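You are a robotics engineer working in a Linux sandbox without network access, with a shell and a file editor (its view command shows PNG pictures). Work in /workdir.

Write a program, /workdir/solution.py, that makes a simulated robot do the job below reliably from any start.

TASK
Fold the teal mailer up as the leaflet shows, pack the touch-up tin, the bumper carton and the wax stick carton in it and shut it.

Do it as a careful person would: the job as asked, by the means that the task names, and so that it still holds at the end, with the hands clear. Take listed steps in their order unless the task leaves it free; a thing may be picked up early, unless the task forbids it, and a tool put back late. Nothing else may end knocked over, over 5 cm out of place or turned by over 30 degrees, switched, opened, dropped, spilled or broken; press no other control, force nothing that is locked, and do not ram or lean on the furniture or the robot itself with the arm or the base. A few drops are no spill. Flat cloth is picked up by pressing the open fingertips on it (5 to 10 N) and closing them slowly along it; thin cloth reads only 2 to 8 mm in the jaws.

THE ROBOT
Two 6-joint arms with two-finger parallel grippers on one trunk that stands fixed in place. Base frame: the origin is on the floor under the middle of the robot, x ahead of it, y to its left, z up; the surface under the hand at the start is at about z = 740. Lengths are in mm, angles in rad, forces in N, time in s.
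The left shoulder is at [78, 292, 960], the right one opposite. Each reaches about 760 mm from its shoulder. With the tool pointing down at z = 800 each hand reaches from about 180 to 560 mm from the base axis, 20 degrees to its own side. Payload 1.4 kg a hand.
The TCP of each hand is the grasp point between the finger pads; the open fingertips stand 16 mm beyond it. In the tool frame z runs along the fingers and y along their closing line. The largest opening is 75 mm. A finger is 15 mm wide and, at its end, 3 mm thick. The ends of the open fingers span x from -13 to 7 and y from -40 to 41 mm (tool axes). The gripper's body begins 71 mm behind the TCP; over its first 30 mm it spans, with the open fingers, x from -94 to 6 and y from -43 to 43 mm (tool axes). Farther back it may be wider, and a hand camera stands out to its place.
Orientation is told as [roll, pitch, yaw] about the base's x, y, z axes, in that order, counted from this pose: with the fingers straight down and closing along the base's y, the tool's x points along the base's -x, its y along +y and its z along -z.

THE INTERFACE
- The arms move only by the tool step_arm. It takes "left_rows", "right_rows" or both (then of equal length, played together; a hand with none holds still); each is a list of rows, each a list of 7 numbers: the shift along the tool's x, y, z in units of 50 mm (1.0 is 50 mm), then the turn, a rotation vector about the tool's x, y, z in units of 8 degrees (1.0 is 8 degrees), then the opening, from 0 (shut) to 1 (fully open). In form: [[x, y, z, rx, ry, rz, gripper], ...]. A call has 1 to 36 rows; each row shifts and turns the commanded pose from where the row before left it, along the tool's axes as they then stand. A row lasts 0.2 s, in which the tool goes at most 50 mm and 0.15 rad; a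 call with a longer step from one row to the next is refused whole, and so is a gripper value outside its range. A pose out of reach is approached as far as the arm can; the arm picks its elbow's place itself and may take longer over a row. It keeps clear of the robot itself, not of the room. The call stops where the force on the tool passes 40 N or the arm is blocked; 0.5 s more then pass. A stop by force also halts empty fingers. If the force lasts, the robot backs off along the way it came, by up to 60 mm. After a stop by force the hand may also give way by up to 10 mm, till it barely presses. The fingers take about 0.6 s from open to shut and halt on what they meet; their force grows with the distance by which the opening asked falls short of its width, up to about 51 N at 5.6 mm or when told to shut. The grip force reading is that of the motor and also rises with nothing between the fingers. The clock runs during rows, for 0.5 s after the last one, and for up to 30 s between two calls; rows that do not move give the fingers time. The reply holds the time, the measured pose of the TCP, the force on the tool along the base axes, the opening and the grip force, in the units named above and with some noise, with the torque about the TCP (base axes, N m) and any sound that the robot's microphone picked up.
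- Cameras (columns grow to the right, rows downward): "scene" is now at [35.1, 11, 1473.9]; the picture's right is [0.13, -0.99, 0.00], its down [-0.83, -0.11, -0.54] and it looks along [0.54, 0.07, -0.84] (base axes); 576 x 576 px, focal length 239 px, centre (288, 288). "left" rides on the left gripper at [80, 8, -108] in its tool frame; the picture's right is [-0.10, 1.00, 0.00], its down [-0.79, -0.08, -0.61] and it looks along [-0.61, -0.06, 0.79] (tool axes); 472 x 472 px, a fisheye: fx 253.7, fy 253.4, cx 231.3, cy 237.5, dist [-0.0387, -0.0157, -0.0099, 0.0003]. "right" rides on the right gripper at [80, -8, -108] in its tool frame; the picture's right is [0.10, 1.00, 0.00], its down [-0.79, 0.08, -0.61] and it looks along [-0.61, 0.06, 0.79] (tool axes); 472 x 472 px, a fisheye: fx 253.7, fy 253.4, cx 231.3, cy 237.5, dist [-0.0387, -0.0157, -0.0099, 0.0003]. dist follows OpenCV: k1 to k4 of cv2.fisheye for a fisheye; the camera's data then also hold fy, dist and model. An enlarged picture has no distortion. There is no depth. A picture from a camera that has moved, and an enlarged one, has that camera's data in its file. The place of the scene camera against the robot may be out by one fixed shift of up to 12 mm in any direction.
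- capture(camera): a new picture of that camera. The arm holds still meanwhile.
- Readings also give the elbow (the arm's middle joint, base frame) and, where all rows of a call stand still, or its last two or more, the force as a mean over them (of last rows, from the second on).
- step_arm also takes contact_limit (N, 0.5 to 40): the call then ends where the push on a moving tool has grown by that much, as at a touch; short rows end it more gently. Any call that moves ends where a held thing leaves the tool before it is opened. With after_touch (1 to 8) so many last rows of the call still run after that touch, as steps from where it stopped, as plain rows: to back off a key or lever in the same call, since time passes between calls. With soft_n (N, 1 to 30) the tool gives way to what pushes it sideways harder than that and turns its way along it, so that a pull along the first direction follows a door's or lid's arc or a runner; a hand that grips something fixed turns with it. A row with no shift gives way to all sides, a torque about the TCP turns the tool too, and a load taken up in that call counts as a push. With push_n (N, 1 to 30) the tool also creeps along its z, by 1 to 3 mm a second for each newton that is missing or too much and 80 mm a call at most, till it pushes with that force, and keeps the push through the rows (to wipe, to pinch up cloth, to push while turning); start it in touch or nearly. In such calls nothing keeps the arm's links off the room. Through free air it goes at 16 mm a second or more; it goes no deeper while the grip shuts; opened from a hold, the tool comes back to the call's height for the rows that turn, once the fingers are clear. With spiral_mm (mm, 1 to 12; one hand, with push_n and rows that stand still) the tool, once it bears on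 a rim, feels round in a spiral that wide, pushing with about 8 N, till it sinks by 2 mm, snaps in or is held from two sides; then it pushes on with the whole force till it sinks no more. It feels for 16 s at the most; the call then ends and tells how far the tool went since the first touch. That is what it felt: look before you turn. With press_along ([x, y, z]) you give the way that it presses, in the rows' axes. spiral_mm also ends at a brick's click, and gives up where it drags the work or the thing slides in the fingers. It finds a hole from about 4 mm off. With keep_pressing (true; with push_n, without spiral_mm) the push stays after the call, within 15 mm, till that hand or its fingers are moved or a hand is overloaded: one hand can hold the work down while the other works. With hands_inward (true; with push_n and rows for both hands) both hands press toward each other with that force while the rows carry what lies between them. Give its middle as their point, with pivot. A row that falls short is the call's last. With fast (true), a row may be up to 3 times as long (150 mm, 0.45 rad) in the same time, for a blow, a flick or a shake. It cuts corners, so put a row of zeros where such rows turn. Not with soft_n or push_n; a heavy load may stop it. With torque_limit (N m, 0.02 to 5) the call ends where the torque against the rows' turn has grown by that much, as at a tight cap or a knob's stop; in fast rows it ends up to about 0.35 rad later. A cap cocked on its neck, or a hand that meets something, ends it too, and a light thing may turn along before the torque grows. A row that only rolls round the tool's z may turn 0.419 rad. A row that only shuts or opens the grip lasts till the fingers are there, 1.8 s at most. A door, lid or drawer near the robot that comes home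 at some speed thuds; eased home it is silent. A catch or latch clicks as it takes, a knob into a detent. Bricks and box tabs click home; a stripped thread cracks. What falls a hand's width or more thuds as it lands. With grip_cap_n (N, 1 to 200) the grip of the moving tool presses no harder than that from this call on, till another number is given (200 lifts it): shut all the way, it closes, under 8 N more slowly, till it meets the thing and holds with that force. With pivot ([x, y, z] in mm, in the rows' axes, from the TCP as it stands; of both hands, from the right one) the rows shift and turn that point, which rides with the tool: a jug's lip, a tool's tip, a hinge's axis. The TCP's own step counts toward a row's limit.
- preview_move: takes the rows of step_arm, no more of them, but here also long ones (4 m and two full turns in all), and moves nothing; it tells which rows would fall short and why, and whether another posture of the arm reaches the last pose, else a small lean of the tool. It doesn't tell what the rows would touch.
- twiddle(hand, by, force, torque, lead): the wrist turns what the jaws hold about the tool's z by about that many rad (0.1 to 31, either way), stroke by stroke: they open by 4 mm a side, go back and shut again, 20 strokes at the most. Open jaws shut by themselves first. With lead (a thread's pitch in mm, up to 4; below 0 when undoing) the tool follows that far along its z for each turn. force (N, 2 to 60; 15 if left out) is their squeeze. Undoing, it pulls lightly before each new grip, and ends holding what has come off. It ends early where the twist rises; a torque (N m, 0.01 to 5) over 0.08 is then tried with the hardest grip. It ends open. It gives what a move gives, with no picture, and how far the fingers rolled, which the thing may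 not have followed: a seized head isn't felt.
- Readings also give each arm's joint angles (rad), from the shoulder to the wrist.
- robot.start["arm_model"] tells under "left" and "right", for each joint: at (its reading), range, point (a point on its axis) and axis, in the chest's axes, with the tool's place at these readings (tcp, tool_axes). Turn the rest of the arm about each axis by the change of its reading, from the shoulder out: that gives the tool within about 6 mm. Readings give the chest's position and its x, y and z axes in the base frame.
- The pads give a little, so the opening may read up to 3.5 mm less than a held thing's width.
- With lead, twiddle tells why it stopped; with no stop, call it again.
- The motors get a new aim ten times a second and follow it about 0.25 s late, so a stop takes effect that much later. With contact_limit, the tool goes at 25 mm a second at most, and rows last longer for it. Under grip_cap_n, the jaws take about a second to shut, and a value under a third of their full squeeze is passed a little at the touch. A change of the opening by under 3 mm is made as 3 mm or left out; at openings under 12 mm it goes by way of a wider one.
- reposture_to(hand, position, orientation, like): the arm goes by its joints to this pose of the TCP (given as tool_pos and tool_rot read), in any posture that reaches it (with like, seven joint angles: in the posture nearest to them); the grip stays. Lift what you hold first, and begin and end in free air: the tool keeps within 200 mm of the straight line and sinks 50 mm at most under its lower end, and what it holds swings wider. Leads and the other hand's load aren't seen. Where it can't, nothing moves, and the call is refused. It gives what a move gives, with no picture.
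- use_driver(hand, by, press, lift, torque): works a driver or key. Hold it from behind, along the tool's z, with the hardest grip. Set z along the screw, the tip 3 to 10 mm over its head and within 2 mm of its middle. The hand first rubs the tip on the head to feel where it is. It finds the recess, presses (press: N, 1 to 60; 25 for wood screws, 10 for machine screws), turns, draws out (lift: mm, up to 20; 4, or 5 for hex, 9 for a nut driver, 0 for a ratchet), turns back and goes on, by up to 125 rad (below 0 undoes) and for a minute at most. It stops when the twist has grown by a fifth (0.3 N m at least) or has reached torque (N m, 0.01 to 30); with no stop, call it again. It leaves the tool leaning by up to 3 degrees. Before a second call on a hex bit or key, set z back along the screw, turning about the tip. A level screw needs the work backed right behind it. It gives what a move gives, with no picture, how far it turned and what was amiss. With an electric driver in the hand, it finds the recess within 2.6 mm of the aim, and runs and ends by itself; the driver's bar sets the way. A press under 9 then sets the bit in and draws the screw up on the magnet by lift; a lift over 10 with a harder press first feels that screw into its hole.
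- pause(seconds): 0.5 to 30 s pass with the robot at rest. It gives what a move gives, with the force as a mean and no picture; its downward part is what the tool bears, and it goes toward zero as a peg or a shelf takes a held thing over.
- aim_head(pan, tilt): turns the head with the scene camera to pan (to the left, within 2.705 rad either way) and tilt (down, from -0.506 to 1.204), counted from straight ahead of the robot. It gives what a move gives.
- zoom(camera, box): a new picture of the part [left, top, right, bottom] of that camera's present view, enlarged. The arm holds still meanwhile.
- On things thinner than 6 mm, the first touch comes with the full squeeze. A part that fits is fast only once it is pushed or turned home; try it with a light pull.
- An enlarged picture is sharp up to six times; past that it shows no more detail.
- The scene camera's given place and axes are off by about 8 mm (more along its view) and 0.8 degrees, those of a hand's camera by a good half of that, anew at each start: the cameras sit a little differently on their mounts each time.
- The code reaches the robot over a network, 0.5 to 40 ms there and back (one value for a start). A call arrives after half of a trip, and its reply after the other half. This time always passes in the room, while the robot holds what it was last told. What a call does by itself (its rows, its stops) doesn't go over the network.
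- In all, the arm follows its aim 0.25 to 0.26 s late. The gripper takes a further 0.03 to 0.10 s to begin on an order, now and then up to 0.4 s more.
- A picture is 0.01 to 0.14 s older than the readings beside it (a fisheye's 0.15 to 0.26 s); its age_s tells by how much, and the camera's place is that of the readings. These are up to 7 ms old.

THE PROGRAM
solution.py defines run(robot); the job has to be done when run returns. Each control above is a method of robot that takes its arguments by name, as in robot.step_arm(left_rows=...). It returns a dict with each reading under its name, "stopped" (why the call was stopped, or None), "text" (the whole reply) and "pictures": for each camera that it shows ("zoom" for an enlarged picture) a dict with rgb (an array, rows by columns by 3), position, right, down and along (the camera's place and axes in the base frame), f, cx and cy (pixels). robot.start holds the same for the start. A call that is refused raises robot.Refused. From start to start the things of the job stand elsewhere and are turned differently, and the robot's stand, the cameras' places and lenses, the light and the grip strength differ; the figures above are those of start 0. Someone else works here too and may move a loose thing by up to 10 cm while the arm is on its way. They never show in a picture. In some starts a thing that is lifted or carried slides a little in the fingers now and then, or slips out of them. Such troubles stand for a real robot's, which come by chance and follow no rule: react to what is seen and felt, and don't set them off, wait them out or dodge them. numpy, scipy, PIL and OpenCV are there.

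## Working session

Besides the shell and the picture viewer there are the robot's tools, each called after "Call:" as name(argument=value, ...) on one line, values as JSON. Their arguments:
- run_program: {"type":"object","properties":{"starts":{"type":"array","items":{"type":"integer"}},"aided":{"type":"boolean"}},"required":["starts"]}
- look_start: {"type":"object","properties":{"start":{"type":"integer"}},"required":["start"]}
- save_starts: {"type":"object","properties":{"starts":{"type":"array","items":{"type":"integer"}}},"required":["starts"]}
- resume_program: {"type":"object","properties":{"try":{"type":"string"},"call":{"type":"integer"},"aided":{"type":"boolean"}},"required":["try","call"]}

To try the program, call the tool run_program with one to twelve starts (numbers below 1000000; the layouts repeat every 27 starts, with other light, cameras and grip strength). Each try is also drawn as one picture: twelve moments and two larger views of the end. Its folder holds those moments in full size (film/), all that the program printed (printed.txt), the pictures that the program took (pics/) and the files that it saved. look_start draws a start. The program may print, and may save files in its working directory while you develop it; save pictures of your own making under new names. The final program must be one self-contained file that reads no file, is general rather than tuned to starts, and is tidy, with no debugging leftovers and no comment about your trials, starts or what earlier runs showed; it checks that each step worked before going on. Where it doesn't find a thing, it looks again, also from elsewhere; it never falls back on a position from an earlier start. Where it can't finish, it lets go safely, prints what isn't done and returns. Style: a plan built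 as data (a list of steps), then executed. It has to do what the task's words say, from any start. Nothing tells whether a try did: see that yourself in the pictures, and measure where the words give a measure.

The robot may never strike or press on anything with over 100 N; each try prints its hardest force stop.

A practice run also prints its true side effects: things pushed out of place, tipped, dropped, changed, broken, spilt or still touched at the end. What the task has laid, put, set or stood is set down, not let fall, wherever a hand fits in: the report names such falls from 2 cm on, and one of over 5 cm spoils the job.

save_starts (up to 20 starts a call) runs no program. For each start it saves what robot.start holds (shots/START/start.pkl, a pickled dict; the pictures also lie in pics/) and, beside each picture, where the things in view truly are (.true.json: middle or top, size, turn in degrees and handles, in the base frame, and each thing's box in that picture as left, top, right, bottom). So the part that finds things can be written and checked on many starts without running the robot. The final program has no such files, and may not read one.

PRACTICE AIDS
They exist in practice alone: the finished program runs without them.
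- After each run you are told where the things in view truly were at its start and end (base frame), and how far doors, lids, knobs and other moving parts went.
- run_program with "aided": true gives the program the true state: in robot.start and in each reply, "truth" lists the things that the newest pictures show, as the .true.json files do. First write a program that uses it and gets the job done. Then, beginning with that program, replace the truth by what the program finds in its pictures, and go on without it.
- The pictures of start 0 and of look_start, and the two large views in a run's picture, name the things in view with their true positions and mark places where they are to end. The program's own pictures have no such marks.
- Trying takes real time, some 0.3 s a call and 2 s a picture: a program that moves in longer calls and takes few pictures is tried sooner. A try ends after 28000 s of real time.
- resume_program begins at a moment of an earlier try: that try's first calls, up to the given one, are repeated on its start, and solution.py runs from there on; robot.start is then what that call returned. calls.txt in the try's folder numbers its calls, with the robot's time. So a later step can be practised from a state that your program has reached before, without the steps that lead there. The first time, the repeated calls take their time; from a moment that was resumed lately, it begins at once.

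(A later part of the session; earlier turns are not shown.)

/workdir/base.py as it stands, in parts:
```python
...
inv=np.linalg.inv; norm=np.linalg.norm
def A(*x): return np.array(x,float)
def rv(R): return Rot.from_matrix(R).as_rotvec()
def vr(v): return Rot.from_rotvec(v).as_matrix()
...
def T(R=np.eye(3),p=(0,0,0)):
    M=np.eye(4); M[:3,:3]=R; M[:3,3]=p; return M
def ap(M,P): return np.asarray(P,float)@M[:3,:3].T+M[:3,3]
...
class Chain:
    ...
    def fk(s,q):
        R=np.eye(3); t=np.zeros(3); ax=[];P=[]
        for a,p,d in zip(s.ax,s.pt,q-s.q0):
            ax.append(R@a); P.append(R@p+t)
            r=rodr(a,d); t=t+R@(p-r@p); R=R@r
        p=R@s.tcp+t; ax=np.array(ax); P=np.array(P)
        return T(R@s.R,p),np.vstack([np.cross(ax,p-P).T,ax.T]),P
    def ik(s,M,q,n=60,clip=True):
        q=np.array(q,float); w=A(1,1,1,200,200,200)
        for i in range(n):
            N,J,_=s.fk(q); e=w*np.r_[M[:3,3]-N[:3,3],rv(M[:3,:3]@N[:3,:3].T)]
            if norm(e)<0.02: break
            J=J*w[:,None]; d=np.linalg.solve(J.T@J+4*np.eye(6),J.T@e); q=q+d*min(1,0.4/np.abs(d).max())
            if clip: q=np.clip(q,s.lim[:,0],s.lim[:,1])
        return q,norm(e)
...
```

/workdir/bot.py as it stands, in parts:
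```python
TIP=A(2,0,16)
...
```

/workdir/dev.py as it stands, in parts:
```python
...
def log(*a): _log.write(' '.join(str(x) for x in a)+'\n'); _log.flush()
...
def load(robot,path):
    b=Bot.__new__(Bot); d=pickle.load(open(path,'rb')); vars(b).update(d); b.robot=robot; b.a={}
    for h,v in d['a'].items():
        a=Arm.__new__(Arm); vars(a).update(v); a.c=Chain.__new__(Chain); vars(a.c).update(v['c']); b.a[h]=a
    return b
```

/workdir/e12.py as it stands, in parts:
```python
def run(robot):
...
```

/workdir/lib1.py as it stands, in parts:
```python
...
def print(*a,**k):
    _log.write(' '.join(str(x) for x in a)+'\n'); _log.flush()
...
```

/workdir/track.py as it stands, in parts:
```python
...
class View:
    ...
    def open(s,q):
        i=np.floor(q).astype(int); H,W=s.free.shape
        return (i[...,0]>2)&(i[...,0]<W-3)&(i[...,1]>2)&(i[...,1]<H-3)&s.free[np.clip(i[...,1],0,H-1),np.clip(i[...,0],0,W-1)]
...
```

```bash
cd /workdir; cat > an12.py <<'E'
from geo import *
np.set_printoptions(precision=2)
for run in('023_start0','023_start3'):
    M,am,tr,out=pickle.load(open(f'runs/{run}/dq.pkl','rb'))
    print(run); print(''.join(l for l in open(f'runs/{run}/log.txt') if l.startswith(('mount','!!','UNR'))))
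    for h in HANDS:
        c=Chain(am[h]); O=[o for o in out if o[0]==h and o[5]>100 and o[6]>.6]
        dq=np.array([c.ik(M@inv(o[3])@inv(o[4]),o[1],clip=False)[0]-o[1] for o in O])/D
        print(h,len(O),'mean',dq.mean(0),'sd',dq.std(0))
        if run.endswith('0'):
            for o,d in zip(O,dq):
                W,J,P=c.fk(o[1]); com=ap(W,(-35,0,-110)); tq=np.array([np.cross(com-P[i],A(0,0,-1))@J[3:,i] for i in range(6)])
                print(d,np.round((o[1]-o[2])/D).astype(int),np.round(tq).astype(int),o[5],round(o[6],2))
E
python3 an12.py
```

```text
023_start0
mount left [  77.2    7.  -106.9] 0.53 0.9
mount right [  77.1   -7.1 -105.4] 0.52 0.4

left 26 mean [ 0.28  1.06 -1.74  1.98  1.39 -2.59] sd [0.32 0.69 1.48 1.04 0.3  0.31]
[ 0.02  0.4  -0.82  1.99  0.99 -2.79] [   0   18   51 -123   -6   16] [  0 309 207 100   7  -5] 256 0.86
[ 0.1   0.69 -0.5   1.36  1.53 -2.57] [  1  -2  -8  10 -11 -28] [  0 334 242  97  11  -3] 251 0.89
[ 0.17  0.84 -1.3   1.94  1.28 -2.47] [  6  21 -57  72  27  24] [  0 445 271  32  -5   0] 258 0.95
[ 0.78  0.58 -1.58  2.58  1.51 -2.15] [-29 -10  30 -29 -42  -3] [  0 380 242  46  30  -6] 256 0.98
[ 0.15  0.87 -1.95  2.27  1.69 -3.07] [ 16  18 -29  39  -8  12] [  0 413 211 -11  41  -4] 215 0.99
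[ 0.24  2.55 -5.04  3.61  1.56 -2.16] [ 11  18 -47  26  40 -19] [  0 489 245  -8   4   0] 246 1.0
[ 0.49  1.55 -2.53  2.2   1.19 -3.01] [-25 -17  51  -9 -33  28] [  0 362 158 -54  33   0] 265 1.0
[ 0.39  2.8  -5.52  3.9   1.39 -2.28] [ 22  14 -43   4  33  21] [  0 488 249  -2   8   0] 221 1.0
[ 0.    0.85 -1.13  1.89  1.66 -2.5 ] [  1 -33  60 -39 -16 -48] [  0 376 235  19  19  -3] 225 0.95
[ 0.66  0.9  -1.13  1.47  1.13 -2.56] [-23 -10  21  -8  -3  34] [  0 302 201  15  25  -3] 292 0.97
[ 0.03  0.64 -1.01  1.74  1.61 -2.51] [ 21   2  -8   4   2 -37] [  0 327 219  16  19  -3] 197 0.97
[ 0.6   1.43 -2.94  2.86  1.87 -2.23] [ -7  38 -60  24 -22 -20] [  0 488 256  11  35  -6] 176 1.0
[ 0.61  0.8  -1.61  2.37  1.67 -2.8 ] [ -9 -21  52 -21 -16  14] [  0 343 173  -9  47  -7] 223 0.93
[ 0.22  0.71 -1.65  2.76  1.41 -2.81] [  7  -1  -7 -17  22  27] [  0 414 248  44  32  -6] 230 0.97
[ 0.37  0.69 -0.97  1.19  1.47 -2.03] [ 0 -4 -8 37 33 -9] [  0 373 222  -8   5   0] 244 0.97
[-0.23  0.64 -0.52  1.13  1.24 -2.72] [ 18 -19  33 -29  14 -21] [  0 295 224  25 -11   1] 256 0.97
[ 0.55  3.16 -5.38  4.1   1.87 -2.34] [ -2  55 -96  56 -14   6] [  0 492 242 -10   3   0] 242 0.98
[ 0.43  0.57 -0.22  0.68  1.34 -2.5 ] [ -2 -47  87 -70  30 -27] [  0 357 249  50 -25   4] 225 0.94
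[ 0.48  1.   -1.98  2.5   1.35 -2.77] [ -9  15 -21  27 -48  71] [  0 395 227  13  25  -2] 209 0.95
[-0.19  1.12 -1.71  2.37  0.78 -3.05] [  7 -14  22 -19  10  25] [  0 347 232  40  16  -3] 204 0.93
[-0.3   0.75  0.37 -0.79  1.22 -3.23] [  20    3    6  -33   48 -110] [  0 362 234  70 -29   6] 227 0.96
[ 0.63  1.07 -2.13  2.22  1.88 -2.46] [-28  25 -60  74 -59  37] [  0 456 243  -1  21  -3] 218 1.0
[ 0.64  1.12 -1.94  1.94  1.14 -2.55] [-13  -4  17  -3   1  38] [  0 406 206 -19  25  -1] 275 1.01
[-0.24  0.76 -0.46  0.48  0.97 -2.79] [ 26 -27  62 -86  53 -53] [  0 300 202  79 -23   3] 256 0.87
[ 0.66  0.52 -0.84  1.5   1.66 -2.23] [-24   9 -17   7 -69  -4] [  0 366 232  81  21  -3] 288 0.95
[ 0.07  0.67 -0.8   1.13  0.84 -2.79] [14 -9  2 21 58 79] [  0 339 245  68 -13  -4] 226 0.95
right 26 mean [ 0.63 -0.31  0.49 -0.1   1.68 -1.49] sd [0.3  0.47 0.55 0.51 0.28 0.3 ]
[ 0.37 -0.62  0.94 -0.41  1.6  -1.79] [ 25  20   6 -49 -15  28] [  0 369 243  50  27  -5] 325 0.92
[ 0.61 -0.09  0.03  0.57  1.96 -1.7 ] [ 28 -13  39 -43  65 -11] [  0 252 179  78 -22   3] 257 0.74
[ 0.76 -0.21  0.89 -0.81  1.57 -2.16] [ -9  15 -41  40  -8  67] [  0 391 255  63 -16  -4] 213 0.96
[ 0.43 -0.21  0.5  -0.48  1.65 -1.16] [ -8   6 -23  47 -28 -66] [  0 382 222  -9   2   0] 210 0.93
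[ 0.81 -0.25  0.56 -0.14  1.95 -1.37] [ -3 -10  14 -23  -9 -35] [  0 376 254  32   5   0] 256 0.93
[ 0.3   0.61 -0.7   0.4   1.69 -1.39] [ 16  25 -36  29  10  15] [  0 441 232  -9  -1   0] 177 0.94
[ 0.85 -0.83  0.76  0.19  1.38 -1.41] [-33 -24  45 -35 -14  59] [  0 349 225  25  20  -3] 245 0.95
[ 0.41 -0.78  1.15 -0.6   1.17 -1.11] [  7  27 -54  40  14 -17] [  0 457 240  -8   5   0] 178 0.96
[ 0.24 -0.48  0.97 -0.26  1.63 -1.8 ] [  4 -11  32 -50 -28 -11] [  0 451 267  53  26  -5] 280 0.93
[ 0.53 -0.55  0.37  0.46  1.79 -1.62] [  2 -39  51 -21  13 -50] [  0 278 253  73   8   1] 279 0.88
[ 0.66  0.07  0.19  0.11  1.78 -1.85] [22  4  5 -6 36 55] [  0 261 218  67 -13   0] 291 0.84
[ 0.33  0.51 -0.57  0.42  2.1  -0.97] [ -4  39 -75  70 -21 -45] [  0 430 232  -8  -2   0] 169 0.96
[ 0.56 -0.78  1.37 -0.76  1.46 -1.58] [-26  -3   5  -5 -20   8] [  0 426 238   0  18  -3] 312 0.91
[ 0.47  0.08  0.27  0.13  1.65 -1.64] [ 24 -20  35 -31  25   2] [  0 356 242  35  -6   1] 247 0.93
[ 1.43 -0.98  0.51  0.62  1.87 -1.35] [-18 -14  32 -38 -11  87] [  0 287 235  81  11  -6] 251 0.94
[ 0.41  0.26 -0.16 -0.    1.62 -1.16] [ 22  37 -69  72   5 -59] [  0 424 228  -8   3   0] 178 0.98
[ 0.8  -0.32  0.65 -0.51  1.93 -1.61] [-21 -27  56 -65 -45 -36] [  0 319 222  60  31  -3] 301 0.85
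[ 0.61  0.39  0.01  0.14  1.89 -1.89] [33 -5  0  9 71 58] [  0 314 238  60 -17  -1] 316 0.88
[ 1.54 -1.34  0.6   0.54  2.31 -1.26] [-30  -1  20 -23 -44  45] [  0 255 184  73  20  -5] 293 0.93
[ 0.5  -0.03  0.15  0.3   1.89 -1.9 ] [ 23   5  -7  -8  49 -74] [  0 295 203  83 -19   2] 256 0.75
[ 0.76 -0.16  0.39 -0.08  1.7  -1.58] [-14   9 -37  57 -23   7] [  0 372 242  31  -6   0] 250 0.92
[ 0.93 -0.58  0.6   0.09  1.76 -1.49] [-13  -9  15  -5 -22   8] [  0 315 223  29  15  -3] 305 0.94
[ 0.47 -0.03 -0.09  0.29  1.62 -0.91] [ 12  17 -34  33  12 -39] [  0 384 224  -9  -2   0] 154 0.92
[ 0.64 -0.27  0.6  -0.53  1.39 -1.38] [ -4   8 -12   4   0   4] [  0 419 230  -9  -1   0] 216 0.97
[ 0.4  -0.51  1.05 -0.74  1.39 -1.44] [  1  22 -42  20   0  78] [  0 494 251  -1   8   0] 200 1.0
[ 0.56 -0.94  1.74 -1.46  1.03 -1.33] [-25 -13  40 -12 -38 -50] [  0 405 191 -37  36  -4] 296 0.96
023_start3
mount left [  81.6    7.7 -110.1] 0.32 0.0
mount right [  77.4  -11.  -113.7] 0.53 0.7

left 26 mean [ 0.42  0.89 -1.49  1.62  0.24 -7.24] sd [0.25 0.64 1.24 0.73 0.24 0.24]
right 26 mean [-0.97  2.33 -2.96  3.84  0.43 -1.11] sd [0.68 0.68 1.55 1.36 0.64 0.8 ]
```

```bash
cd /workdir; cat > an13.py <<'E'
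from geo import *
np.set_printoptions(precision=2)
for run in('023_start0','023_start3'):
    M,am,tr,out=pickle.load(open(f'runs/{run}/dq.pkl','rb'))
    for h in HANDS:
        c=Chain(am[h]); O=[o for o in out if o[0]==h and o[5]>100 and o[6]>.6]
        def res(x,use):
            x=x*use; r=[]
            for o in O:
                W,J,P=c.fk(o[1]); com=ap(W,(-35,0,-110)); tq=np.array([np.cross(com-P[i],A(0,0,-1))@J[3:,i] for i in range(6)])
                dq=x[:6]+x[15]*np.sign(o[1]-o[2])*A(1,0,0,0,0,1)+x[16]*tq/400+x[17]*np.tanh(tq/10)*A(0,0,0,1,1,1)
                W=T(p=x[9:12])@c.fk(o[1]+dq*D)[0]@T(p=TIP); Z=M@inv(o[3])@inv(T(p=x[6:9])@o[4]@T(vr(x[12:15]*D)))@T(p=TIP)
                r.append(np.r_[Z[:3,3]-W[:3,3],rv(Z[:3,:3]@W[:3,:3].T)/D*3])
            return np.array(r)
        for nm,use in(('dq',[1]*6+[0]*12),('+base',[1]*6+[0]*3+[1]*3+[0]*6),('+mount t',[1]*9+[0]*9),('+both',[1]*12+[0]*6),('+rot',[1]*15+[0]*3),('all',[1]*18)):
            f=least_squares(lambda x:np.r_[res(x,A(*use)).ravel(),x*.05],np.zeros(18),loss='soft_l1',f_scale=2); r=res(f.x,A(*use))
            print(run[-1],h[0],nm,np.sqrt((r**2).mean(0))/A(1,1,1,3,3,3),f.x[A(*use)>0] if nm in('dq','+mount t','all') else '')
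E
python3 an13.py
```

```text
0 l dq [1.55 2.19 1.26 0.31 0.27 0.3 ] [ 0.27  0.62 -0.9   1.46  1.33 -2.47]
0 l +base [1.21 1.15 1.18 0.27 0.27 0.27] 
0 l +mount t [1.32 2.1  1.01 0.3  0.29 0.31] [ 0.11  0.49 -0.7   1.44  1.37 -2.66  0.16 -1.98  0.48]
0 l +both [1.   1.09 1.01 0.27 0.26 0.27] 
0 l +rot [1.01 1.13 0.99 0.19 0.26 0.23] 
0 l all [0.7  0.72 0.94 0.2  0.2  0.15] [ 0.62 -0.73  0.35  0.89  1.26 -2.24  1.12 -1.44 -0.81  6.49  1.22 -2.17  0.26  0.31  0.14 -0.15  0.26  0.1 ]
0 r dq [1.35 1.54 1.21 0.37 0.18 0.38] [ 0.51 -0.29  0.61 -0.28  1.49 -1.65]
0 r +base [0.8  1.32 1.16 0.23 0.23 0.37] 
0 r +mount t [1.46 1.41 1.05 0.37 0.17 0.38] [ 0.46 -0.11  0.41 -0.29  1.49 -1.69  0.97  0.23 -0.66]
0 r +both [0.85 1.   0.9  0.23 0.22 0.37] 
0 r +rot [0.85 1.01 0.88 0.21 0.24 0.36] 
0 r all [0.71 0.75 0.88 0.25 0.22 0.29] [-0.23 -0.48  0.92 -0.89  1.28 -3.82  1.81  3.4  -0.39 -0.05  5.55  2.7   0.14 -1.    1.2  -0.12  0.28  0.09]
3 l dq [1.56 1.97 0.96 0.26 0.27 0.26] [ 0.41  0.58 -0.82  1.19  0.21 -7.16]
3 l +base [1.06 1.17 1.03 0.24 0.27 0.25] 
3 l +mount t [1.46 1.92 0.91 0.25 0.29 0.27] [ 0.32  0.65 -0.84  1.15  0.24 -7.26  0.47 -0.96 -0.34]
3 l +both [0.93 0.96 0.9  0.25 0.26 0.25] 
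3 l +rot [0.94 0.96 0.9  0.24 0.23 0.25] 
3 l all [0.78 0.77 0.88 0.25 0.2  0.18] [ 0.7  -0.12  0.35  0.5   0.45 -8.49  1.83 -3.02 -1.52  6.56 -0.8   0.62  0.06  0.79 -1.36 -0.11  0.17  0.09]
3 r dq [2.56 3.06 2.82 0.39 0.36 0.32] [-0.89  1.93 -2.58  4.09  0.5  -1.01]
3 r +base [1.25 1.41 0.96 0.41 0.32 0.31] 
3 r +mount t [3.12 2.61 2.21 0.4  0.34 0.31] [-0.8   1.51 -2.68  4.5   0.48 -0.9   1.18 -1.49  3.17]
3 r +both [1.1  1.14 0.82 0.42 0.3  0.31] 
3 r +rot [0.99 1.08 0.71 0.14 0.24 0.24] 
3 r all [0.82 0.89 0.71 0.14 0.19 0.15] [-0.42 -0.45 -0.48  4.3   0.34 -1.17  3.52  0.32  1.43 13.39  2.75 -3.26 -0.81 -0.44  0.41 -0.1   0.39  0.17]
```

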